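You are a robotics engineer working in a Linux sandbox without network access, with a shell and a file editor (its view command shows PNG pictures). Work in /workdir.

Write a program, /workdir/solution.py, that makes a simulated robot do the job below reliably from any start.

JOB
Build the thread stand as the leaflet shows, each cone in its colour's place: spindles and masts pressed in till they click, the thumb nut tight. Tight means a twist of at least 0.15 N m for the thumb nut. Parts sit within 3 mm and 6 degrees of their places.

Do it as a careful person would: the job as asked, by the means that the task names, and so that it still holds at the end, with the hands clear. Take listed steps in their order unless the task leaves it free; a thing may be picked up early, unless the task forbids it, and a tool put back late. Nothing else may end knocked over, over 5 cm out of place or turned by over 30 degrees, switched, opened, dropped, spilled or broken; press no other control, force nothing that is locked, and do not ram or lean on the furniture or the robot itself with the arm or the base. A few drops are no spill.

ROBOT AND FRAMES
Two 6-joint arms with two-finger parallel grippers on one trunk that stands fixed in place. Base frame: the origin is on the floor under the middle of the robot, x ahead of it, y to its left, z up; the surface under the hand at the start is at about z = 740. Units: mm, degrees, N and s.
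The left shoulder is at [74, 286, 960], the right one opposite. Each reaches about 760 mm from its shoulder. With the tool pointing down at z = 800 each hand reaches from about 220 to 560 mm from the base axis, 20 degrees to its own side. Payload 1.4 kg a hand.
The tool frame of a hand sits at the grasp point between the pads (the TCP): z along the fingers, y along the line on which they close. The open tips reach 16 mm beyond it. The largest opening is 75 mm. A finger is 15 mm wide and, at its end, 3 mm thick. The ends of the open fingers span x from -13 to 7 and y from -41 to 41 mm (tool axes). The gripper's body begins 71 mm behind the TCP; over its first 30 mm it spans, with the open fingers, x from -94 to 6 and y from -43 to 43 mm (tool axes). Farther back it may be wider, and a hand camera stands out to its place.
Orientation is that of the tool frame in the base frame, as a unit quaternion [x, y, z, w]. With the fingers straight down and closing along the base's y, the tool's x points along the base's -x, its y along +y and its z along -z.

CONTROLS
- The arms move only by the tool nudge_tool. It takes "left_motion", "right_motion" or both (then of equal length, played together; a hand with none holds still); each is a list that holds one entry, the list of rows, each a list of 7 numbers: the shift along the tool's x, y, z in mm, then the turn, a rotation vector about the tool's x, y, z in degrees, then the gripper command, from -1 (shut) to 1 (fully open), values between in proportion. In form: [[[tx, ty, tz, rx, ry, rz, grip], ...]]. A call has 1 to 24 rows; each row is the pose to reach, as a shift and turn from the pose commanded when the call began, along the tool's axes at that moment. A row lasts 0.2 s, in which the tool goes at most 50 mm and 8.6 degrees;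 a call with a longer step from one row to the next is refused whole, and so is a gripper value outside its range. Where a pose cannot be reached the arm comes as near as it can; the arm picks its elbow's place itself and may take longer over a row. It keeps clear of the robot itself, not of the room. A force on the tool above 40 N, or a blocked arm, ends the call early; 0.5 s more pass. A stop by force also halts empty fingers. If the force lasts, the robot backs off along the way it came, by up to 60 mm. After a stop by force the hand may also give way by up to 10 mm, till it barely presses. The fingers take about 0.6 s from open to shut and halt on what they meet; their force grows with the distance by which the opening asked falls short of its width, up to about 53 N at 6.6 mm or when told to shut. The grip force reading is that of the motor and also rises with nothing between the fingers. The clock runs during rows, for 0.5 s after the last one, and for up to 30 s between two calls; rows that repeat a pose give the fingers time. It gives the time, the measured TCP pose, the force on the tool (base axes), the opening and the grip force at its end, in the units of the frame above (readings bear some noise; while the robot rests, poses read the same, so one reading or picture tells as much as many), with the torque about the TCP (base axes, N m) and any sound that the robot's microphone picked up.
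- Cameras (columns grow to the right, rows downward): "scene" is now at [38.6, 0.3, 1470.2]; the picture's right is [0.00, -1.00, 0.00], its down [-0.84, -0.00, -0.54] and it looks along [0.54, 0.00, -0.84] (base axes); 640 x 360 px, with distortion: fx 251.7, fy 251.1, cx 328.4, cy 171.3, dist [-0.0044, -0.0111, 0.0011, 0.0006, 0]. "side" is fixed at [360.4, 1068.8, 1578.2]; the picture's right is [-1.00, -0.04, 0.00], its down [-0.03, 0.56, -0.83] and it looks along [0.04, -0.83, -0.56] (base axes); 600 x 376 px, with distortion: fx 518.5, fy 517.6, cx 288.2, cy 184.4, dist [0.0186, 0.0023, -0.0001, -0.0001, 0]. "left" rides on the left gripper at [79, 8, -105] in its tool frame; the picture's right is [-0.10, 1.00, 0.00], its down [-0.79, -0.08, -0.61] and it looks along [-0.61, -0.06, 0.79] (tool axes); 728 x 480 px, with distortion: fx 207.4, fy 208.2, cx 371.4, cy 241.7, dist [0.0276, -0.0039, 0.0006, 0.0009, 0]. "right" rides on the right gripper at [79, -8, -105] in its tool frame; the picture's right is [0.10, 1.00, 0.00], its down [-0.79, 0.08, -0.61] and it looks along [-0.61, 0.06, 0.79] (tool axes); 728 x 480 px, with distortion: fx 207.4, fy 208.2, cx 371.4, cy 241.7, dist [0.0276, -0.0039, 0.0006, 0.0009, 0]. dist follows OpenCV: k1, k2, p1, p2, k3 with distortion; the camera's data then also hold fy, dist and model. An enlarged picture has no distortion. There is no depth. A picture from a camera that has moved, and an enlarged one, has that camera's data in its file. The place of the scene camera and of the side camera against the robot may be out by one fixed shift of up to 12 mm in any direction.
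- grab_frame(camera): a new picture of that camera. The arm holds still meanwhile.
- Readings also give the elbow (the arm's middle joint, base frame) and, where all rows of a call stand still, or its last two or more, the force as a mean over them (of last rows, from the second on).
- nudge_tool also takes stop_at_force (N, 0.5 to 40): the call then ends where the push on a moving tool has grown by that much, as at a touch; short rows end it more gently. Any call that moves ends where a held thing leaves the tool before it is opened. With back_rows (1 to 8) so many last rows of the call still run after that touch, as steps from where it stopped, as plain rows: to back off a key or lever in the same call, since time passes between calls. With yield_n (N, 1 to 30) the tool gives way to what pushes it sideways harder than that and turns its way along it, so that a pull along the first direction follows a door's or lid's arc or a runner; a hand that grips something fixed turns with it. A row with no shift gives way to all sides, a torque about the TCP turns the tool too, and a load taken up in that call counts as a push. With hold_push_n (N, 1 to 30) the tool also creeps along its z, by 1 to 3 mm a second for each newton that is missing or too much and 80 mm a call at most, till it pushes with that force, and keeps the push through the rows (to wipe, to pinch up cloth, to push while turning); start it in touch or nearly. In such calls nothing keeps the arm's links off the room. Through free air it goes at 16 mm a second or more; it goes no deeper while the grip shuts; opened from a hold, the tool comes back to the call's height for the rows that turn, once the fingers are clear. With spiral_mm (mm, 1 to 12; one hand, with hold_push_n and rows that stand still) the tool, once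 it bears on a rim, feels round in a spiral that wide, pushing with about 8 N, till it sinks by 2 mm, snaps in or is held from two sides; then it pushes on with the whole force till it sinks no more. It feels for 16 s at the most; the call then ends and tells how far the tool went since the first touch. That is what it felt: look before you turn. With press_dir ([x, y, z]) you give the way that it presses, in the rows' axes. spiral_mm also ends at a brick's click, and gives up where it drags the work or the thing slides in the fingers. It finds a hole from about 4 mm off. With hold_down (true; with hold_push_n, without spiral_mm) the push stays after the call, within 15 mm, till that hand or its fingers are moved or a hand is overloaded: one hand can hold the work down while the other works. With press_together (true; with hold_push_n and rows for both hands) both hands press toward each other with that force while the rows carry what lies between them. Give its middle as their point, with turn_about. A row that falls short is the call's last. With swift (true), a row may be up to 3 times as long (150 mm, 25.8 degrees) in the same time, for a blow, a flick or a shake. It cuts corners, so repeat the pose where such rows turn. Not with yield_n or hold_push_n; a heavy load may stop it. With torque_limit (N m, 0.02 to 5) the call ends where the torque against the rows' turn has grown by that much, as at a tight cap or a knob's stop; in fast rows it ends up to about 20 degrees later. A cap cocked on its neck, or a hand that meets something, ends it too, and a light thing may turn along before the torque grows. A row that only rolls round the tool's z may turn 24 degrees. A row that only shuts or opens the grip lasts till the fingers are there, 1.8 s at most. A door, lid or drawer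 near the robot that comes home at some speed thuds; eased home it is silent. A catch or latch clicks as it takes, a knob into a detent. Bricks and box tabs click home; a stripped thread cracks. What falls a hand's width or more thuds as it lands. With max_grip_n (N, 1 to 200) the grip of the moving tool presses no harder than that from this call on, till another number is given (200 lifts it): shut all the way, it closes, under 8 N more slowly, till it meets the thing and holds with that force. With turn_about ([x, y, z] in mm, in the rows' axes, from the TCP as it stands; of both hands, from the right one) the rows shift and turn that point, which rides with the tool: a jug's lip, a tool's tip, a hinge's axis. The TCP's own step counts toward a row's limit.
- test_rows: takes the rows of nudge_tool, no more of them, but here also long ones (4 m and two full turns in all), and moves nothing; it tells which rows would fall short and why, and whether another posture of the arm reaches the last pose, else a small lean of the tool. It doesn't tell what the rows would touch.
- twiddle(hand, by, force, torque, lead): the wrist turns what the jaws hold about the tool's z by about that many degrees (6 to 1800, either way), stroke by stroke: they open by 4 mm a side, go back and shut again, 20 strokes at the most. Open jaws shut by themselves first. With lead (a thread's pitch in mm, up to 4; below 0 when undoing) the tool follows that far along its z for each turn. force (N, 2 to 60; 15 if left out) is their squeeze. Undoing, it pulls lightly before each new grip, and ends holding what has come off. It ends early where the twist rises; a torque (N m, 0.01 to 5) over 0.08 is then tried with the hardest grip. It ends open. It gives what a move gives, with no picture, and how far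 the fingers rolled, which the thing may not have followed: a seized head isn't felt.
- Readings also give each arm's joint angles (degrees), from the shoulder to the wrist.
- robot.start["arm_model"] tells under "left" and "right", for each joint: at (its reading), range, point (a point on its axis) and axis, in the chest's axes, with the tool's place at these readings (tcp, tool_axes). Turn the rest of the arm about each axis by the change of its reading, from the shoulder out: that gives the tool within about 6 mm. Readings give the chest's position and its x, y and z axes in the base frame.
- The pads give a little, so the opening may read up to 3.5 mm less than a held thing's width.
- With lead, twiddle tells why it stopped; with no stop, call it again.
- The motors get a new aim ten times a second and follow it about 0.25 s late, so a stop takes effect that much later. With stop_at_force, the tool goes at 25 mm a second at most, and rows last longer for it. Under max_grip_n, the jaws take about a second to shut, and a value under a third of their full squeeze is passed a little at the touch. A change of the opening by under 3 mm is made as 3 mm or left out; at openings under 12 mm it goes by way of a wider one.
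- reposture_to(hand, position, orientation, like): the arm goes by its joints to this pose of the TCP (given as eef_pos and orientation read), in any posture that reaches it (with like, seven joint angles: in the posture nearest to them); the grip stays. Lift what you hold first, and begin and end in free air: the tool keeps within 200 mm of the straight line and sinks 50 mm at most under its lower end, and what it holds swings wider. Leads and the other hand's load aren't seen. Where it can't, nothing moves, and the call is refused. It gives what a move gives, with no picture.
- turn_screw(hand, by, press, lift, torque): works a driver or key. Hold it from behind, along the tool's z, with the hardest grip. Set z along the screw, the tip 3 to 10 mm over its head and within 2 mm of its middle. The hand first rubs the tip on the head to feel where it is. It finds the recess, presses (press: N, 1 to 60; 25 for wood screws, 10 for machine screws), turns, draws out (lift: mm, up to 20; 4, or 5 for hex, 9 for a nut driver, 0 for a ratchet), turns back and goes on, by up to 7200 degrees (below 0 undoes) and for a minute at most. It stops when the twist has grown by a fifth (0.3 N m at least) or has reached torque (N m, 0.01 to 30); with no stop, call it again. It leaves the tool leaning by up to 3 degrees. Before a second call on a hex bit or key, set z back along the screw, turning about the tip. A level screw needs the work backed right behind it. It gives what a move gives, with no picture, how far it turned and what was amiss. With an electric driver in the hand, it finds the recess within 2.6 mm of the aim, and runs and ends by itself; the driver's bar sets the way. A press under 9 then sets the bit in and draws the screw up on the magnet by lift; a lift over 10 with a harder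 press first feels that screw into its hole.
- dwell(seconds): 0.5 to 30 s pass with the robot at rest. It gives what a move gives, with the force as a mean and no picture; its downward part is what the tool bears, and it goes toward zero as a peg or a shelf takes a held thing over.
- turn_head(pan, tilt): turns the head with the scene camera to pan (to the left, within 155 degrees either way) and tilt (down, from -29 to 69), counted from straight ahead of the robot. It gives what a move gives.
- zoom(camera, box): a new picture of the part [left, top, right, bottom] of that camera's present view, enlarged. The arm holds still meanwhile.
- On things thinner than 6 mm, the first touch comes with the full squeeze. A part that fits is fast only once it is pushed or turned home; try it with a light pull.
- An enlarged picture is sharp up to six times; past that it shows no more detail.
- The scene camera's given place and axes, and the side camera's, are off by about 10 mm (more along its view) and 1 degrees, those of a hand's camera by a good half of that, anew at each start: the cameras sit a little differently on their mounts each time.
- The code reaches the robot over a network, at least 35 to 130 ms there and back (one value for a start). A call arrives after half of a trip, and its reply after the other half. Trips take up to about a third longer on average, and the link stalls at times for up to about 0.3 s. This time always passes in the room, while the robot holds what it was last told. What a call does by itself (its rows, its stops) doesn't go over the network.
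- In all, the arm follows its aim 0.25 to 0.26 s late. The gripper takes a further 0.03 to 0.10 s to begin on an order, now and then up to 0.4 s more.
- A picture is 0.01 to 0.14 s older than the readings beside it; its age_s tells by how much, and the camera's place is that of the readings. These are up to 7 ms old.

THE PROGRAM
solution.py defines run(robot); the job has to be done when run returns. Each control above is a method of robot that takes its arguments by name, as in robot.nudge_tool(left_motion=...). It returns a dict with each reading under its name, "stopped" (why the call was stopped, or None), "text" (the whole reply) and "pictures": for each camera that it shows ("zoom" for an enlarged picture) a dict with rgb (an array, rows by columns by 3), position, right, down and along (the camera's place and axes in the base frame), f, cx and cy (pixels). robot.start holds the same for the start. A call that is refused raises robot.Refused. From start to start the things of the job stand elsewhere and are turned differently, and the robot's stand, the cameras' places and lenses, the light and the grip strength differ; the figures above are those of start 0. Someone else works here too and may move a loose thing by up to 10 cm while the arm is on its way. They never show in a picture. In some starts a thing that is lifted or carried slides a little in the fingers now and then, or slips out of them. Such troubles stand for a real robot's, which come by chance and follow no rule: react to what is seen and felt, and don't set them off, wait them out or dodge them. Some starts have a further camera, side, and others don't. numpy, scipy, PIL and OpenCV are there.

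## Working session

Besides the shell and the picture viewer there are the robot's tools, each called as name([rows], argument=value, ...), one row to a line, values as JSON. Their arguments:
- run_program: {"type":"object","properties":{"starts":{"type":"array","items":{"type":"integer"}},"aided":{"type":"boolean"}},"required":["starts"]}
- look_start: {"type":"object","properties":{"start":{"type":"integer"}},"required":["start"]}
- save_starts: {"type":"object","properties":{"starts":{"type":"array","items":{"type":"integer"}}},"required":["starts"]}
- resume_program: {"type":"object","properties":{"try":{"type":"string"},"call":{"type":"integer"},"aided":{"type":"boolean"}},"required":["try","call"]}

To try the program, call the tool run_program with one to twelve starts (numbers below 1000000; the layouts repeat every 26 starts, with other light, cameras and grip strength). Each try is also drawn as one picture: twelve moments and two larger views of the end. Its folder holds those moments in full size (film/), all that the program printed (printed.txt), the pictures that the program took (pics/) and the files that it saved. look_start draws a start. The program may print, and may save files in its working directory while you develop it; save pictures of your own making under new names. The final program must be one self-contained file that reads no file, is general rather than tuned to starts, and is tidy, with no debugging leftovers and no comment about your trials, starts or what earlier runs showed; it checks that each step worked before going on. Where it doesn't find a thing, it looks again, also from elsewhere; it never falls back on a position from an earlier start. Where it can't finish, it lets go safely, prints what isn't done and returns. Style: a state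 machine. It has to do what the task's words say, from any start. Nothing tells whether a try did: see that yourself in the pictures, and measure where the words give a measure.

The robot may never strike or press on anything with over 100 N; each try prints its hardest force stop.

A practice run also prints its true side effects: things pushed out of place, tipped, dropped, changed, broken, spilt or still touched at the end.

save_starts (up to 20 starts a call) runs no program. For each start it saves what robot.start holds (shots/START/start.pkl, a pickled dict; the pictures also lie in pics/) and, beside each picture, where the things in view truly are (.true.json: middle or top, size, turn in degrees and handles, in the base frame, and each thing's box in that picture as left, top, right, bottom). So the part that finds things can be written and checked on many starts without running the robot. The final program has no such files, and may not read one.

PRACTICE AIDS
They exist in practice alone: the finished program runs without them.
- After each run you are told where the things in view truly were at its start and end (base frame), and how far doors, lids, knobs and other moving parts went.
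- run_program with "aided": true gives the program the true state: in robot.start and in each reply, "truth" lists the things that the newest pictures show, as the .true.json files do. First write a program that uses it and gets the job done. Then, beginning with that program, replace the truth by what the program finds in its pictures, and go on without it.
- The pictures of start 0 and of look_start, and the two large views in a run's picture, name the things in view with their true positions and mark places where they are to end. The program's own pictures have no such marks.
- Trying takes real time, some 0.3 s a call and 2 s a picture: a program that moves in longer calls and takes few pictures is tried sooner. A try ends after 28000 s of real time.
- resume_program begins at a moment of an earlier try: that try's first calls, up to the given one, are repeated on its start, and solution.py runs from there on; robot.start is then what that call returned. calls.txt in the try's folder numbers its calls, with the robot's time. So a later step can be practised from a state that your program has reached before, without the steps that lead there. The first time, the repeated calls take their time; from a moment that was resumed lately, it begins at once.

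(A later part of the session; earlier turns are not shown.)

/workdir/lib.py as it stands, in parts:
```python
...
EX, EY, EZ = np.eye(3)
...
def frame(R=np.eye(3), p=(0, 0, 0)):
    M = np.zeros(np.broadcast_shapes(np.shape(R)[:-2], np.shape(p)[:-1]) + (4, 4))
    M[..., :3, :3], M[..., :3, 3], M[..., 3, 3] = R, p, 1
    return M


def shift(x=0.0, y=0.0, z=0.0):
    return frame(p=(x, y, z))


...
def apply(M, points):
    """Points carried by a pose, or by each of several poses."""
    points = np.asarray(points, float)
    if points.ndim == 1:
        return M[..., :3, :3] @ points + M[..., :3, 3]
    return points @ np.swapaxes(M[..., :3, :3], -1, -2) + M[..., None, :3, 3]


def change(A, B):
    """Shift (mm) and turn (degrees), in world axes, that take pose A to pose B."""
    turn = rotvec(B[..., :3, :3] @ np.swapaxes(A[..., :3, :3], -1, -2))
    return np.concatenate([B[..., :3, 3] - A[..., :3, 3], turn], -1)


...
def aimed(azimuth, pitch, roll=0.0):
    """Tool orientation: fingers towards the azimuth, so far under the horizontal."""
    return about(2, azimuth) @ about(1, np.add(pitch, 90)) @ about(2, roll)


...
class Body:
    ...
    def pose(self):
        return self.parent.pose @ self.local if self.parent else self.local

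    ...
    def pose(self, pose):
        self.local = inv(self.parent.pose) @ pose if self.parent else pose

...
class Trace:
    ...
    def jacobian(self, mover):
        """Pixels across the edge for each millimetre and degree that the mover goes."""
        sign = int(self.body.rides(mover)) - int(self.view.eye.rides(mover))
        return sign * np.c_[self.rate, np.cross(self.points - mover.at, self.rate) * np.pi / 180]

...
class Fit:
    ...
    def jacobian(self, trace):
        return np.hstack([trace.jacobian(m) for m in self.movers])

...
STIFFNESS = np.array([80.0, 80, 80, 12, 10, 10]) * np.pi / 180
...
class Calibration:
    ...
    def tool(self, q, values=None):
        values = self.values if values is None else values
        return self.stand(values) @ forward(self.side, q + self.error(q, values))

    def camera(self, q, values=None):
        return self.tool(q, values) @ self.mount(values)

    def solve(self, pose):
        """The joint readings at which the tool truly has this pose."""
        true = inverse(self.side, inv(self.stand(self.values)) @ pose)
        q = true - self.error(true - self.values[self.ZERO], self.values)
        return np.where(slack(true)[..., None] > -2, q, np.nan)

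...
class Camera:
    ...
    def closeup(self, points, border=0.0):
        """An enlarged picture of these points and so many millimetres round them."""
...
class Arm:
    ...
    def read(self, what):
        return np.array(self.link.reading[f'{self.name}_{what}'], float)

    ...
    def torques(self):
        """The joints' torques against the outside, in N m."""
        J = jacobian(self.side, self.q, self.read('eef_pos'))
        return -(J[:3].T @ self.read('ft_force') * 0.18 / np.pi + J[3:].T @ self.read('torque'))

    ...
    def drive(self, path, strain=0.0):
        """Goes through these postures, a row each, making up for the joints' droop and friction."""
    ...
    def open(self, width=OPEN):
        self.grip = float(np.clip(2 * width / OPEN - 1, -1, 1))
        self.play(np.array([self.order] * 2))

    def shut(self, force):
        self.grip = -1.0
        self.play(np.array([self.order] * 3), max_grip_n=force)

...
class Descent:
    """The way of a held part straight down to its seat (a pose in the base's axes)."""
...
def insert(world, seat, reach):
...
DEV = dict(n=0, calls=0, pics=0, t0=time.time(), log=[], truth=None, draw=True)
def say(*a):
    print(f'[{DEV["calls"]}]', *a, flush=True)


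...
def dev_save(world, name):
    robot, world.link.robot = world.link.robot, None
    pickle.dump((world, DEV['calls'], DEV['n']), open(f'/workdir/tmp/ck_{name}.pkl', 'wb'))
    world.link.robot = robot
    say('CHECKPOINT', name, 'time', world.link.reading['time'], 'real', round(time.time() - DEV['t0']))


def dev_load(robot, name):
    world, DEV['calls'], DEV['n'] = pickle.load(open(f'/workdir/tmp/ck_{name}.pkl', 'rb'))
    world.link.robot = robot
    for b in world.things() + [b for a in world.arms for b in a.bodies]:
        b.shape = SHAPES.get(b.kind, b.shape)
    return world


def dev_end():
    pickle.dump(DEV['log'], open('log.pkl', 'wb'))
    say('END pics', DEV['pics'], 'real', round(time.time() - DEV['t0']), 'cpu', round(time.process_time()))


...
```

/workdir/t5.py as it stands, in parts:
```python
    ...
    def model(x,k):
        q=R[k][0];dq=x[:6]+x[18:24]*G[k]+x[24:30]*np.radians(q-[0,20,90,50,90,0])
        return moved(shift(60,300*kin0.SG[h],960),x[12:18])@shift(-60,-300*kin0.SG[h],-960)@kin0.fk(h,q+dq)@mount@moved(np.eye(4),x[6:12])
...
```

View /workdir/tmp/m.png

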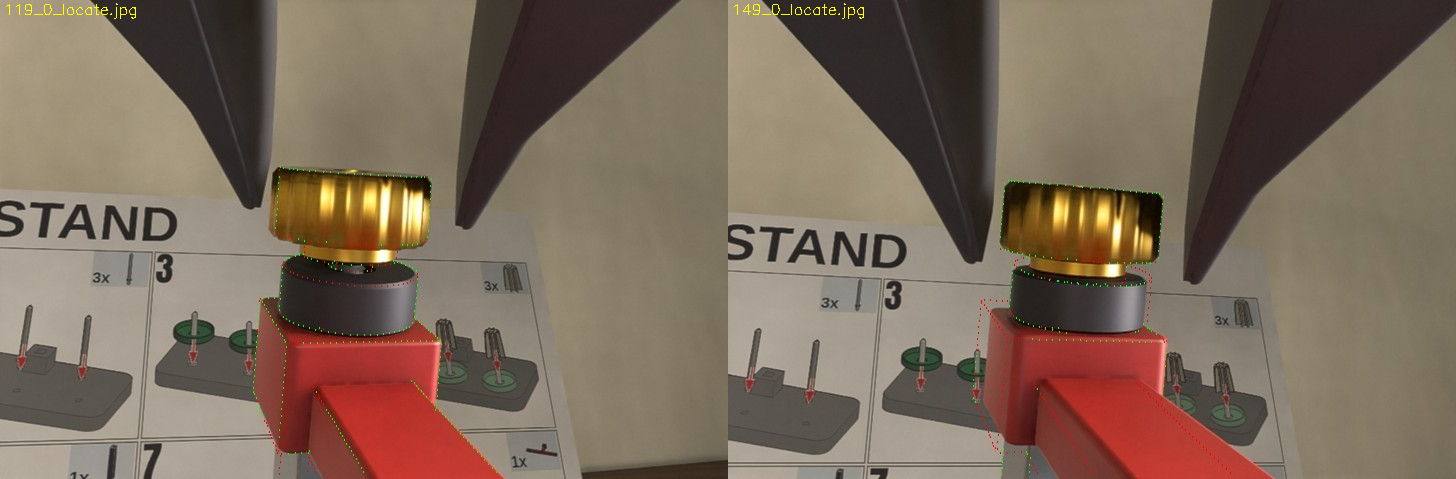

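```bash
cd /workdir
cat > solution.py <<'EOF'
import sys
sys.path.insert(0,'/workdir')
from exp import *
def run(robot):
  try:
    w=dev_load(robot,'n29');seat=w.base.pose@shift(67,0,269)
    w=dev_load(robot,'m14');r=w.r;arm=r.arm
    def tools(az,pitch,h):
        R=aimed(az,pitch);return seat@frame(R,np.array([0,0,10.5+h])-R@np.array([1,0,6.]))
    pitch=35;h=1
    def arc(a,b,h,st=7.5): return arm.model.solve(tools(np.linspace(a,b,int(abs(b-a)/st)+2)[1:],pitch,h))
    def tr():
        v=arm.camera.closeup(apply(seat,[(0,0,-18),(0,0,30)]),15)
        say('TRUTH',[(t['centre'],t['yaw'],t['tilt']) for t in DEV['truth'] if t['name'] in('thumb nut','cone stand base')])
    a=-22
    for F in (20,30,53,53):
        arm.drive(arc(a,50,h));arm.shut(F);a=50
        say('F',F,arm.gap,arm.read('torque'),arm.torques(),arm.read('grip_force'))
        for k in range(5):
            arm.drive(arc(a,a-12,h,3));a-=12
            lag=(arm.order-arm.q-arm.droop)*STIFFNESS
            J=jacobian(arm.side,arm.q,seat[:3,3]+EZ*10);wr=np.linalg.solve(np.vstack([J[:3]*0.18/np.pi,J[3:]]).T,lag)
            say(a,change(tools(a,pitch,h),arm.tool.pose),arm.gap,arm.read('torque'),wr,[(t['yaw']) for t in DEV['truth'] if t['name'] in('thumb nut','cone stand base')])
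        arm.open(33);tr();dev_save(w,f'f{F}')
  finally: dev_end()
EOF
```

```text
(no output)
```

resume_program(try="021_start0", call=634, aided=true)

```text
start 0: the program ran to its end; ended at 1312 s after 36 calls; force stops 0; side effects: none; picture: runs/022_start0/film.png
truly, at the start (base frame, mm): cone dish middle [357.0, 343.0, 750.0], turned -169.0 degrees; cone holder middle [326.0, 29.0, 771.0], turned 15.0 degrees; navy thread cone middle [702.0, 185.0, 792.0], turned 54.0 degrees; cone dish middle [568.0, 101.0, 754.0], turned -35.0 degrees; cone holder middle [720.0, 309.0, 762.0], turned 75.0 degrees; pink thread cone middle [473.0, 371.0, 792.0], turned 176.0 degrees; cone dish middle [356.0, 257.0, 754.0], turned 5.0 degrees; cone holder middle [523.0, 180.0, 771.0], turned 39.0 degrees; yellow thread cone middle [518.0, 258.0, 801.0], turned -105.0 degrees; thread guide middle [538.0, -512.0, 757.0], turned -72.0 degrees; spacer collar middle [380.0, -465.0, 761.0], turned -90.0 degrees; spindle middle [380.0, -290.0, 802.0], turned -90.0 degrees; spindle middle [380.0, -345.0, 802.0], turned -90.0 degrees; spindle middle [380.0, -400.0, 802.0], turned -90.0 degrees; black mast middle [455.0, -300.0, 818.0], turned -90.0 degrees; silver mast middle [455.0, -375.0, 826.0], turned -90.0 degrees
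truly, at the end (base frame, mm): cone dish middle [500.0, -185.0, 774.0], turned 126.0 degrees; navy thread cone middle [499.0, -16.0, 825.0], turned 34.0 degrees; cone dish middle [501.0, -16.0, 774.0], turned -54.0 degrees; pink thread cone middle [501.0, -103.0, 825.0], turned 153.0 degrees; cone dish middle [501.0, -101.0, 774.0], turned -45.0 degrees; yellow thread cone middle [499.0, -187.0, 825.0], turned -146.0 degrees; thread guide middle [536.0, -99.0, 1002.0], turned -93.0 degrees; spacer collar middle [568.0, -101.0, 1014.0], turned -70.0 degrees; black mast middle [567.0, -100.0, 838.0], turned -90.0 degrees; silver mast middle [567.0, -100.0, 956.0], turned -91.0 degrees; thumb nut middle [567.0, -100.0, 1025.0], turned -114.0 degrees; cone stand base middle [525.0, -100.0, 771.0], turned -90.0 degrees; thread stand work board middle [485.0, -100.0, 757.0], turned -90.0 degrees; thread stand leaflet middle [811.0, -91.0, 873.0], turned -95.0 degrees; coiled strap middle [411.0, 481.0, 749.0], turned 90.0 degrees; pink mailer right front ear middle [374.0, 683.0, 741.0], turned to -0.0 degrees (shut 90.0, open 0.0)
truly, parts that move: pink mailer right front ear turns from 90 (shut) to 0 (open) degrees: -0 at the start, -0 to -0 on the way, -0 at the end
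 -0.06] [-0.38 -0.33 -0.7  -0.5   0.07 -0.06] 30.9
[646] 38 [ 1.32  0.69 -0.56 -0.17 -0.38  0.27] 22.4 [-0.01 -0.08  0.12] [-4.2  -0.86 -0.83  0.33 -0.82 -0.3 ] [-77.0, -90.0]
[647] 26 [ 0.48  1.13 -0.57 -0.4  -0.51  1.29] 22.3 [ 0.02 -0.09  0.23] [-1.58  0.63  0.81 -0.05 -0.05 -0.41] [-84.0, -90.0]
[648] 14 [ 0.57  1.08 -0.33 -0.54 -0.18  1.92] 22.6 [0.05 0.03 0.41] [ 1.81  3.06  1.33 -0.45  0.74 -0.73] [-94.0, -90.0]
[649] 2 [-0.27  1.19 -0.75 -0.56  0.21  1.18] 23.6 [ 0.06 -0.06  0.28] [ 1.33  1.84  0.56 -0.2   0.46 -0.51] [-94.0, -90.0]
[650] -10 [-0.46  1.58 -0.78 -0.48 -0.05  0.67] 23.8 [ 0.02 -0.01  0.16] [ 6.68  4.8   4.4  -0.52  2.38 -1.23] [-94.0, -90.0]
[652] TRUTH [([567.0, -100.0, 1025.0], -94.0, 0), ([525.0, -100.0, 771.0], -90.0, 0)]
[652] CHECKPOINT f30 time 1284.1 real 463
[654] F 53 23.5 [-0.04 -0.01 -0.07] [-0.51  0.68  0.67  0.34  0.12 -0.04] 53.0
[655] 38 [ 1.43  1.23 -0.5  -0.11 -0.62  1.21] 23.8 [-0.01 -0.13  0.21] [-5.02 -0.13 -0.85  0.25 -0.93 -0.63] [-95.0, -90.0]
[656] 26 [ 1.36  0.97 -0.83 -0.25 -0.36  0.32] 23.0 [ 0.   -0.02 -0.02] [-4.05 -1.23 -0.6   0.33 -0.75 -0.14] [-95.0, -90.0]
[657] 14 [ 0.6   0.89 -0.36 -0.53 -0.08  1.78] 22.1 [ 0.06 -0.02  0.33] [ 0.35  2.34  0.33 -0.28  0.26 -0.65] [-96.0, -90.0]
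[658] 2 [ 0.42  1.41 -0.49 -0.59  0.31  2.32] 22.3 [0.08 0.03 0.55] [ 0.35  2.99  0.36 -0.36  0.3  -0.9 ] [-106.0, -90.0]
[659] -10 [-0.21  1.65 -0.39 -0.53  0.74  2.08] 22.9 [ 0.05 -0.01  0.47] [-0.59  1.97 -0.68 -0.21 -0.11 -0.71] [-113.0, -90.0]
[661] TRUTH [([567.0, -100.0, 1025.0], -113.0, 0), ([525.0, -100.0, 771.0], -90.0, 0)]
[661] CHECKPOINT f53 time 1298.0 real 512
[663] F 53 22.6 [-0.08 -0.06 -0.15] [-0.31  0.12  0.15  0.11 -0.04 -0.04] 53.7
[664] 38 [ 0.85  1.13 -0.41 -0.37 -0.91  2.22] 22.6 [0.02 0.07 0.57] [-4.66  0.91 -0.65  0.15 -0.83 -0.91] [-113.0, -90.0]
[665] 26 [ 0.96  1.11 -0.15 -0.36 -0.78  1.65] 23.6 [-0.04  0.06  0.4 ] [-0.12  1.7   2.01 -0.33  0.48 -0.52] [-114.0, -90.0]
[666] 14 [ 0.09  1.06 -0.82 -0.61 -0.03  0.97] 23.6 [ 0.02 -0.05  0.17] [ 0.83  1.14  0.3  -0.1   0.3  -0.32] [-114.0, -90.0]
[667] 2 [ 0.44  0.52 -0.71 -0.36 -0.32  0.05] 22.3 [-0.06 -0.04 -0.03] [ 5.63  3.22  3.67 -0.47  1.95 -0.58] [-114.0, -90.0]
[668] -10 [-0.63  1.85 -0.43 -0.52  0.97  2.2 ] 22.7 [ 0.08 -0.01  0.52] [-3.14  0.28 -2.7  -0.   -1.08 -0.34] [-114.0, -90.0]
[670] TRUTH [([567.0, -100.0, 1025.0], -114.0, 0), ([525.0, -100.0, 771.0], -90.0, 0)]
[670] CHECKPOINT f53 time 1312.0 real 561
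[670] END pics 4 real 561 cpu 1
```

```bash
cd /workdir && cut -c1-230 runs/022_start0/printed.txt | head -11
```

```text
[636] F 20 23.5 [-0.04  0.1  -0.01] [ 0.11  0.57  1.04  0.68 -0.06  0.02] 15.7
[637] 38 [ 0.86  0.32 -1.04 -0.22 -0.33  0.87] 22.8 [ 0.   -0.03  0.16] [-5.01 -0.22 -1.18  0.33 -1.03 -0.58] [-72.0, -90.0]
[638] 26 [ 0.08  0.34 -1.32 -0.43 -0.1   1.07] 23.5 [-0.06 -0.03  0.18] [-4.32 -0.25 -1.06  0.28 -0.94 -0.43] [-76.0, -90.0]
[639] 14 [-0.82  0.95 -1.48 -0.45  0.31  0.56] 24.0 [-0.03  0.01  0.13] [ 0.19  0.43 -0.47  0.02 -0.05 -0.16] [-77.0, -90.0]
[640] 2 [ 0.7   0.86 -1.3  -0.31 -0.04  0.43] 23.6 [-0.14 -0.01  0.03] [ 2.33  1.93  1.74 -0.27  0.92 -0.42] [-77.0, -90.0]
[641] -10 [ 1.59  1.42 -1.23 -0.1   0.13  0.53] 22.8 [-0.02 -0.05  0.23] [-2.76 -0.8  -1.4   0.11 -0.68  0.07] [-77.0, -90.0]
[643] TRUTH [([567.0, -100.0, 1025.0], -77.0, 0), ([525.0, -100.0, 771.0], -90.0, 0)]
[643] CHECKPOINT f20 time 1269.4 real 416
[645] F 30 23.6 [-0.04 -0.05 -0.06] [-0.38 -0.33 -0.7  -0.5   0.07 -0.06] 30.9
[646] 38 [ 1.32  0.69 -0.56 -0.17 -0.38  0.27] 22.4 [-0.01 -0.08  0.12] [-4.2  -0.86 -0.83  0.33 -0.82 -0.3 ] [-77.0, -90.0]
[647] 26 [ 0.48  1.13 -0.57 -0.4  -0.51  1.29] 22.3 [ 0.02 -0.09  0.23] [-1.58  0.63  0.81 -0.05 -0.05 -0.41] [-84.0, -90.0]
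```

```bash
cd /workdir
ls runs/013_start0/pics | head -20; python3 - <<'EOF'
import cv2,glob
f=sorted(glob.glob('/workdir/runs/013_start0/pics/*scene.png'))[1];print(f)
cv2.imwrite('/workdir/tmp/m.png',cv2.resize(cv2.imread(f),None,fx=2.2,fy=2.2,interpolation=cv2.INTER_CUBIC))
EOF
```

```text
000_left.json
000_left.png
000_right.json
000_right.png
000_scene.json
000_scene.png
000_side.json
000_side.png
009_scene.json
009_scene.png
010_zoom.json
010_zoom.png
012_left.json
012_left.png
015_left.json
015_left.png
017_left.json
017_left.png
020_zoom.json
020_zoom.png
/workdir/runs/013_start0/pics/009_scene.png
```

View /workdir/tmp/m.png

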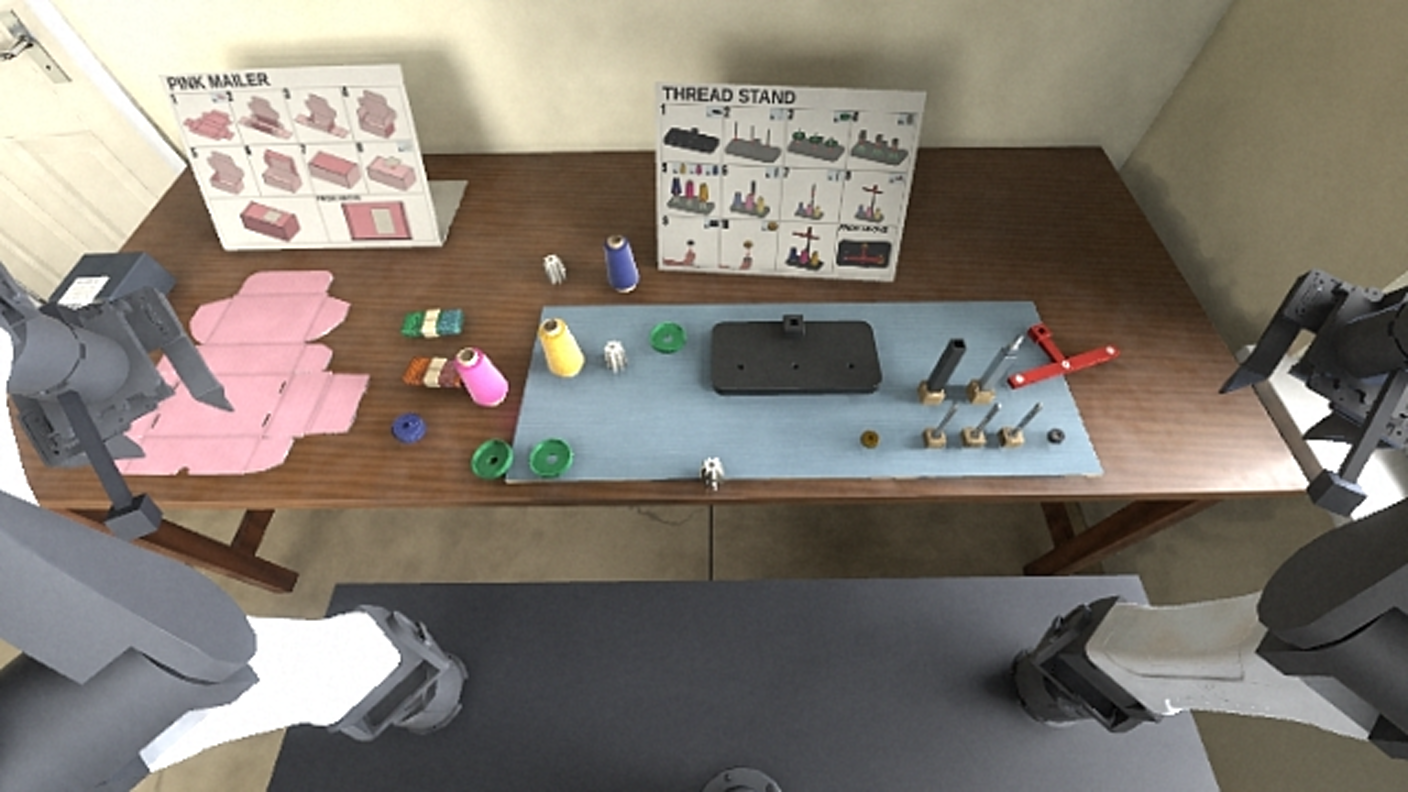

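```bash
cd /workdir && ls && wc -l src/*.py && cat build.py
```

```text
__pycache__
build.py
bundle.py
dims.py
exp.py
geo.py
kin0.py
lib.py
mont.py
off.py
ov.py
pics
plot.py
runs
shots
solution.py
src
start0
t1.py
t10.py
t2.py
t3.py
t4.py
t5.py
t6.py
t7.py
t8.py
t9.py
tmp
tplan.py
truth.py
   15 src/00_head.py
  114 src/10_math.py
  185 src/20_shape.py
  126 src/25_parts.py
  215 src/30_vision.py
  132 src/40_kinematics.py
  257 src/45_robot.py
  195 src/50_world.py
  207 src/55_plan.py
  179 src/60_steps.py
   93 src/95_dev.py
 1718 total
import glob,sys,re
def build(dev):
    out=[]
    for f in sorted(glob.glob('/workdir/src/*.py')):
        if f.endswith('_dev.py') and not dev: continue
        L=open(f).read().rstrip('\n').split('\n')
        if not dev: L=[l for l in L if not l.rstrip().endswith('#DEV')]
        out.append('\n'.join(L))
    return '\n\n\n'.join(out)+'\n'
open('/workdir/lib.py','w').write(build(True))
if len(sys.argv)>1: open('/workdir/solution.py','w').write(build(sys.argv[1]=='dev'))
```

```bash
cd /workdir && cat src/00_head.py src/10_math.py src/20_shape.py src/25_parts.py
```

```text
"""Builds the thread stand as its leaflet shows."""

import functools
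import itertools

import cv2
import numpy as np
from scipy.linalg import block_diag
from scipy.sparse.csgraph import dijkstra
from scipy.spatial import ConvexHull
from scipy.spatial.transform import Rotation


class Setback(Exception):
    """A step did not work out; the state machine decides what to try next."""
# ---------------------------------------------------------------- geometry

EX, EY, EZ = np.eye(3)
inv = np.linalg.inv
norm = np.linalg.norm


def unit(v):
    v = np.asarray(v, float)
    return v / np.maximum(norm(v, axis=-1, keepdims=True), 1e-9)


def rotation(vector):
    """Rotation matrix of a rotation vector in degrees."""
    return cv2.Rodrigues(np.radians(np.asarray(vector, float)))[0]


def rotvec(R):
    return Rotation.from_matrix(R).as_rotvec(degrees=True)


def about(k, degrees):
    """Rotation matrices about the k-th axis."""
    a = np.radians(degrees)
    i, j = (k + 1) % 3, (k + 2) % 3
    R = np.zeros(np.shape(a) + (3, 3))
    R[..., k, k] = 1
    R[..., i, i] = R[..., j, j] = np.cos(a)
    R[..., j, i] = np.sin(a)
    R[..., i, j] = -np.sin(a)
    return R


def frame(R=np.eye(3), p=(0, 0, 0)):
    M = np.zeros(np.broadcast_shapes(np.shape(R)[:-2], np.shape(p)[:-1]) + (4, 4))
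    M[..., :3, :3], M[..., :3, 3], M[..., 3, 3] = R, p, 1
    return M


def shift(x=0.0, y=0.0, z=0.0):
    return frame(p=(x, y, z))


def spin(degrees):
    return frame(about(2, degrees))


def apply(M, points):
    """Points carried by a pose, or by each of several poses."""
    points = np.asarray(points, float)
    if points.ndim == 1:
        return M[..., :3, :3] @ points + M[..., :3, 3]
    return points @ np.swapaxes(M[..., :3, :3], -1, -2) + M[..., None, :3, 3]


def change(A, B):
    """Shift (mm) and turn (degrees), in world axes, that take pose A to pose B."""
    turn = rotvec(B[..., :3, :3] @ np.swapaxes(A[..., :3, :3], -1, -2))
    return np.concatenate([B[..., :3, 3] - A[..., :3, 3], turn], -1)


def moved(A, d):
    d = np.asarray(d, float)
    R = rotation(d[3:]) @ A[:3, :3] if len(d) > 3 else A[..., :3, :3]
    return frame(R, A[..., :3, 3] + d[:3])


def turned(A, vector, pivot):
    """Pose A after a turn about a point."""
    R = rotation(vector)
    return frame(R, pivot - R @ pivot) @ A


def between(A, B, count):
    """Evenly spaced poses after A, ending with B."""
    d = change(A, B)
    return np.array([moved(A, d * (k + 1) / count) for k in range(count)])


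def angle(a, b):
    return np.degrees(np.arccos(np.clip((unit(a) * unit(b)).sum(-1), -1, 1)))


def bearing(v):
    return np.degrees(np.arctan2(v[..., 1], v[..., 0]))


def heading(degrees):
    return about(2, degrees)[..., 0]


def wrap(degrees, period=360.0):
    return (degrees + period / 2) % period - period / 2


def swing(a, b):
    """The rotation vector of the smallest turn from direction a to direction b."""
    axis = np.cross(a, b)
    return unit(axis if norm(axis) > 1e-6 else np.cross(a, (0.3, 0.9, 0.1))) * angle(a, b)


def aimed(azimuth, pitch, roll=0.0):
    """Tool orientation: fingers towards the azimuth, so far under the horizontal."""
    return about(2, azimuth) @ about(1, np.add(pitch, 90)) @ about(2, roll)


def grid(*axes):
    """Every combination of the given values, one flat array for each."""
    return [a.ravel() for a in np.meshgrid(*[np.atleast_1d(a).astype(float) for a in axes], indexing='ij')]


def spread(mm, degrees):
    """Covariance of a pose; each figure is one number or one per world axis."""
    return np.diag(np.r_[np.broadcast_to(mm, 3), np.broadcast_to(degrees, 3)].astype(float) ** 2 + 1e-8)
# ---------------------------------------------------------------- shapes

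def circle(radius, centre=(0, 0), count=32):
    a = np.arange(count) * 2 * np.pi / count
    return np.c_[np.cos(a), np.sin(a)] * radius + centre


def rectangle(x0, x1, y0, y1, radius=0.0):
    corners = np.array([[x1, y1], [x0, y1], [x0, y0], [x1, y0]], float)
    if not radius:
        return corners
    inner = corners - radius * np.array([[1, 1], [-1, 1], [-1, -1], [1, -1]])
    return np.array([c + radius * heading(90 * k + a)[:2] for k, c in enumerate(inner) for a in range(0, 91, 15)])


def square(side, x=0.0):
    return rectangle(x - side / 2, x + side / 2, -side / 2, side / 2)


def level(outline, z):
    return np.c_[outline, np.full(len(outline), float(z))]


class Shape:
    """What a thing looks like (edges and round flanks) and the room it takes (convex solids)."""

    def __init__(self, step=1.0):
        self.step = step
        self.edges = np.zeros((0, 12))
        self.flanks = []
        self.solids = []
        self.corners = []

    def edge(self, a, b, normal, other=None):
        a, b = np.asarray(a, float), np.asarray(b, float)
        count = max(1, int(round(norm(b - a) / self.step + 0.01)))
        points = a + np.outer((np.arange(count) + 0.5) / count, b - a)
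        rest = np.r_[(b - a) / count, normal, normal if other is None else other]
        self.edges = np.vstack([self.edges, np.c_[points, np.tile(rest, (count, 1))]])
        return self

    def rim(self, outline, z, up=1, hole=False):
        ring = level(outline, z)
        for a, b in zip(ring, np.roll(ring, -1, 0)):
            self.edge(a, b, EZ * up, None if hole else unit(np.cross(b - a, EZ)))
        return self

    def solid(self, points):
        planes = ConvexHull(points).equations
        self.solids.append(planes[np.unique(planes.round(3), axis=0, return_index=True)[1]])
        self.corners.append(np.asarray(points, float))
        return self

    def prism(self, outline, z0, z1, foot=True, top=True):
        if foot:
            self.rim(outline, z0, -1)
        if top:
            self.rim(outline, z1)
        if len(outline) == 4:
            ring = level(outline, z0)
            for before, a, after in zip(np.roll(ring, 1, 0), ring, np.roll(ring, -1, 0)):
                self.edge(a, a + EZ * (z1 - z0), unit(np.cross(a - before, EZ)), unit(np.cross(after - a, EZ)))
        return self.solid(np.vstack([level(outline, z0), level(outline, z1)]))

    def drum(self, z0, r0, z1, r1, foot=True, top=True, full=True):
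        if foot:
            self.rim(circle(r0), z0, -1)
        if top:
            self.rim(circle(r1), z1)
        self.flanks.append((z0, r0, z1, r1, max(2, int(round((z1 - z0) / self.step + 0.01)))))
        if full:
            self.solid(np.vstack([level(circle(r0, count=16), z0), level(circle(r1, count=16), z1)]))
        return self

    def wall(self, z0, z1, inner, outer):
        """A ring whose inside is free."""
        for k in range(12):
            corners = np.vstack([circle(r, count=12)[[k - 1, k]] for r in (inner / 0.966, outer)])
            self.solid(np.vstack([level(corners, z0), level(corners, z1)]))
        return self

    def box(self, x0, x1, y0, y1, z0, z1):
        return self.solid(np.array(list(itertools.product((x0, x1), (y0, y1), (z0, z1)))))

    def outline(self, eye):
        """Edge points, their steps along the edge, and which of them face an eye at this place."""
        e = self.edges
        sight = unit(eye - e[:, :3])
        facing = [np.maximum((sight * e[:, 6:9]).sum(1), (sight * e[:, 9:]).sum(1)) > 0.08]
        points, steps = [e[:, :3]], [e[:, 3:6]]
        for z0, r0, z1, r1, count in self.flanks:
            cosine = (r0 + (r1 - r0) * (eye[2] - z0) / (z1 - z0)) / max(norm(eye[:2]), 1e-6)
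            for side in (-1, 1):
                out = heading(bearing(eye) + side * np.degrees(np.arccos(np.clip(cosine, -1, 1))))
                a, b = out * r0 + EZ * z0, out * r1 + EZ * z1
                points.append(a + np.outer((np.arange(count) + 0.5) / count, b - a))
                steps.append(np.tile((b - a) / count, (count, 1)))
                facing.append(np.full(count, abs(cosine) < 0.95))
        return np.vstack(points), np.vstack(steps), np.concatenate(facing)

    def hides(self, eye, points, margin):
        """Which points are behind this shape, grown by the margin."""
        hidden = np.zeros(len(points), bool)
        rays = points - eye
        for planes in self.solids:
            room = margin - planes[:, :3] @ eye - planes[:, 3]
            rate = rays @ planes[:, :3].T
            t = room / np.where(np.abs(rate) < 1e-9, 1e-9, rate)
            enter = np.where(rate < 0, t, 0).max(1)
            leave = np.where(rate >= 0, t, 1).min(1)
            hidden |= np.maximum(enter, 0) < np.minimum(leave, 1)
        return hidden

    def distance(self, points):
        """A lower bound of each point's distance; below zero inside."""
        return np.min([(points @ s[:, :3].T + s[:, 3]).max(1) for s in self.solids], axis=0)

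    def ball(self):
        points = np.vstack(self.corners)
        middle = (points.min(0) + points.max(0)) / 2
        return middle, float(norm(points - middle, axis=1).max())

    def beads(self):
        """Points that fill the shape."""
        points = [c[:, None] + (c - c[:, None]) * t for c in self.corners for t in np.linspace(0, 0.5, 9)]
        points = np.vstack([p.reshape(-1, 3) for p in points])
        points = points[np.argsort(-norm(points - self.ball[0], axis=1), kind='stable')]
        return points[np.unique(np.floor(points / 14), axis=0, return_index=True)[1]]


class Body:
    """Anything with a pose: a part, a fixture or a camera. It may ride on a parent."""

    def __init__(self, kind, pose, parent=None, shape=None):
        self.kind = kind
        self.parent = parent
        self.local = pose
        self.shape = shape or SHAPES.get(kind)

    @property
    def pose(self):
        return self.parent.pose @ self.local if self.parent else self.local

    @pose.setter
    def pose(self, pose):
        self.local = inv(self.parent.pose) @ pose if self.parent else pose

    @property
    def at(self):
        return self.pose[:3, 3]

    @property
    def axis(self):
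        return self.pose[:3, 2]

    @property
    def middle(self):
        return apply(self.pose, self.shape.ball[0])

    def attach(self, parent):
        pose = self.pose
        self.parent = parent
        self.pose = pose

    def rides(self, other):
        return self is other or (self.parent is not None and self.parent.rides(other))


def clearance(points, radii, bodies, enough=30.0):
    """For each set of balls (sets by balls by 3), the gap to the nearest of the bodies."""
    flat = points.reshape(-1, 3)
    radii = np.broadcast_to(radii, points.shape[:2]).ravel()
    low, high = flat.min(0), flat.max(0)
    gaps = np.full(len(flat), enough)
    for body in bodies:
        middle, reach = body.middle, body.shape.ball[1] + enough
        if norm(middle - np.clip(middle, low, high)) > reach + radii.max():
            continue
        near = np.flatnonzero(((flat - middle) ** 2).sum(1) < (reach + radii) ** 2)
        if len(near):
            found = body.shape.distance(apply(inv(body.pose), flat[near])) - radii[near]
            gaps[near] = np.minimum(gaps[near], found)
    return gaps.reshape(points.shape[:2]).min(1)
# ---------------------------------------------------------------- the things of the job

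TABLE_TOP, MAT_TOP = 740.0, 749.0
MAT_HALF = np.array([159.8, 420.0])
PLATE_TOP, SOCKET_X, SOCKET_TOP, PITCH_Y = 19.2, 67.0, 44.5, 85.0


def mat_shape():
    x, y = MAT_HALF
    return Shape(2.5).rim(rectangle(-x, x, -y, y), 0, hole=True).box(-x, x, -y, y, -9, 0)


def base_shape():
    shape = Shape().prism(rectangle(-39.1, 89.8, -130, 130, 20), 2, PLATE_TOP, foot=False)
    shape.prism(square(31.0, SOCKET_X), PLATE_TOP, SOCKET_TOP, foot=False)
    for y in (-PITCH_Y, 0, PITCH_Y):
        shape.rim(circle(4.2, (0, y), 20), PLATE_TOP, hole=True)
    return shape.rim(square(12.55, SOCKET_X), SOCKET_TOP, hole=True)


def spindle_shape():
    shape = Shape().drum(0, 1.9, 3, 3.9, top=False).drum(3, 3.9, 14, 3.9, False, False).drum(14, 6.8, 17, 6.8)
    return shape.drum(17, 3.9, 95, 3.9, False, False).drum(95, 3.9, 99, 1.7, False)


def dish_shape():
    shape = Shape().drum(0, 29, 11, 29, full=False).wall(3, 11, 26.5, 29)
    shape.rim(circle(26.5), 11, hole=True).rim(circle(7.5), 3, hole=True)
    return shape.solid(np.vstack([level(circle(29, count=16), z) for z in (0, 3)]))


def holder_shape():
    shape = Shape().drum(0, 7.5, 45, 7.5, False, False).rim(circle(4.45, count=20), 45, hole=True)
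    profile = np.array([[17.2, 0], [13.6, 40], [9.5, 45]])
    for k in range(8):
        out, side = heading(45 * k), heading(45 * k + 90)
        ridge = np.outer(profile[:, 0], out) + np.outer(profile[:, 1], EZ)
        for way in (-side, side):
            shape.edge(out * 8 + way * 1.2, ridge[0] + way * 1.2, way)
            shape.edge(ridge[0] + way * 1.2, ridge[1] + way * 1.2, way, out)
            shape.edge(ridge[1] + way * 1.2, ridge[2] + way * 1.2, way, unit(out + EZ))
        if k < 4:
            shape.solid(np.vstack([r + way * 1.2 for r in (ridge, ridge * (-1, -1, 1)) for way in (-side, side)]))
    return shape


def cone_shape():
    shape = Shape().drum(0, 20.3, 8, 19.7, top=False).drum(10, 27, 96, 19.6)
    return shape.drum(98, 12.2, 105, 11.7, False).rim(circle(10.3), 105, hole=True)


def black_shape():
    shape = Shape().prism(square(12), 0, 22.5, top=False).prism(square(18), 22.5, 132)
    return shape.rim(square(12.6), 132, hole=True)


def silver_shape():
    shape = Shape().prism(square(12), 0, 22.5, top=False).prism(square(16), 22.5, 111.7)
    shape.prism(square(10), 111.7, 123, False, False).box(-4, 4, -4, 4, 123, 128)
    return shape.drum(128, 2.9, 147, 2.9, False, False).drum(147, 2.9, 148, 2, False)


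def guide_shape():
    shape = Shape().prism(square(23.5), 0, 15.8).rim(square(10.8), 15.8, hole=True)
    shape.prism(rectangle(-76, -58, -97.8, 97.8), 0, 9.8).prism(rectangle(-60, -10, -7.6, 7.6), 0, 9.8)
    for y in (-PITCH_Y, 0, PITCH_Y):
        shape.rim(circle(5.8, (-SOCKET_X, y), 20), 11, hole=True)
    return shape


def leaflet_shape():
    face = np.array([[0, 150, 0], [0, -150, 0], [110, -150, 185], [110, 150, 185]], float)
    shape = Shape(2.5).solid(np.vstack([face, [[200, 150, 0], [200, -150, 0]]]))
    for a, b in zip(face, np.roll(face, -1, 0)):
        shape.edge(a, b, unit(EZ - EX))
    return shape


def finger_shape(side):
    """A finger, with its inner face on y = 0."""
    tip = [(x, t, 15.6) for x in (-5, 6.3) for t in (0, 2.2)]
    waist = [(x, t, -13) for x in (-30, 6.5) for t in (0, 7)]
    root = [(x, t, z) for x, z in ((-65, -50), (6, -50), (-80, -70), (6, -70)) for t in (0, 24)]
    shape = Shape().solid(np.array(tip + waist) * (1, side, 1)).solid(np.array(waist + root) * (1, side, 1))
    for a, b in (((-4.33, -0.43, 15), (-40.5, 1.38, -25)), ((6.3, 2.09, 14.5), (6.54, 6.82, -12.8)),
                 ((6.54, 6.82, -12.8), (6.04, 23.1, -50)), ((5.3, 0.3, 15.6), (5.3, 2.5, 15.6))):
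        shape.edge(np.multiply(a, (1, side, 1)), np.multiply(b, (1, side, 1)), EX)
    return shape


SHAPES = {
    'table': Shape().box(-100, 1200, -1200, 1200, -100, 0),
    'trunk': Shape().box(-200, 170, -420, 420, 600, 915).box(-100, 70, -70, 70, 900, 1600),
    'mat': mat_shape(),
    'leaflet': leaflet_shape(),
    'spindle block': Shape().prism(square(24.7), 0, 17.8),
    'mast block': Shape().prism(square(28.4), 0, 24.5),
    'peg': Shape().drum(0, 7, 8, 7, top=False),
    'base': base_shape(),
    'spindle': spindle_shape(),
    'dish': dish_shape(),
    'holder': holder_shape(),
    'cone': cone_shape(),
    'black mast': black_shape(),
    'silver mast': silver_shape(),
    'guide': guide_shape(),
    'collar': Shape().drum(0.3, 11, 7.7, 11).rim(circle(3.7, count=20), 8, hole=True),
    'nut': Shape().drum(0, 7.5, 3.7, 7.5, top=False).drum(3.7, 12.3, 14, 12.3).rim(circle(3.2, count=20), 14.2, hole=True),
    'finger': finger_shape(1),
    'thumb': finger_shape(-1),
    'palm': Shape().box(-94, 6, -43, 43, -101, -66).box(-76, -12, -32, 32, -205, -101),
    'lens': Shape().box(-14, 14, -14, 14, -25, 2),
}


class Part(Body):
    """A part to be fitted; `sunk` is how deep it stands in a block or in its place."""

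    def __init__(self, name, pose, sunk=0.0):
        super().__init__('cone' if name.endswith('cone') else name, pose)
        self.name = name
        self.sunk = sunk

    @property
    def corners(self):
        return apply(self.pose, self.shape.beads)
```

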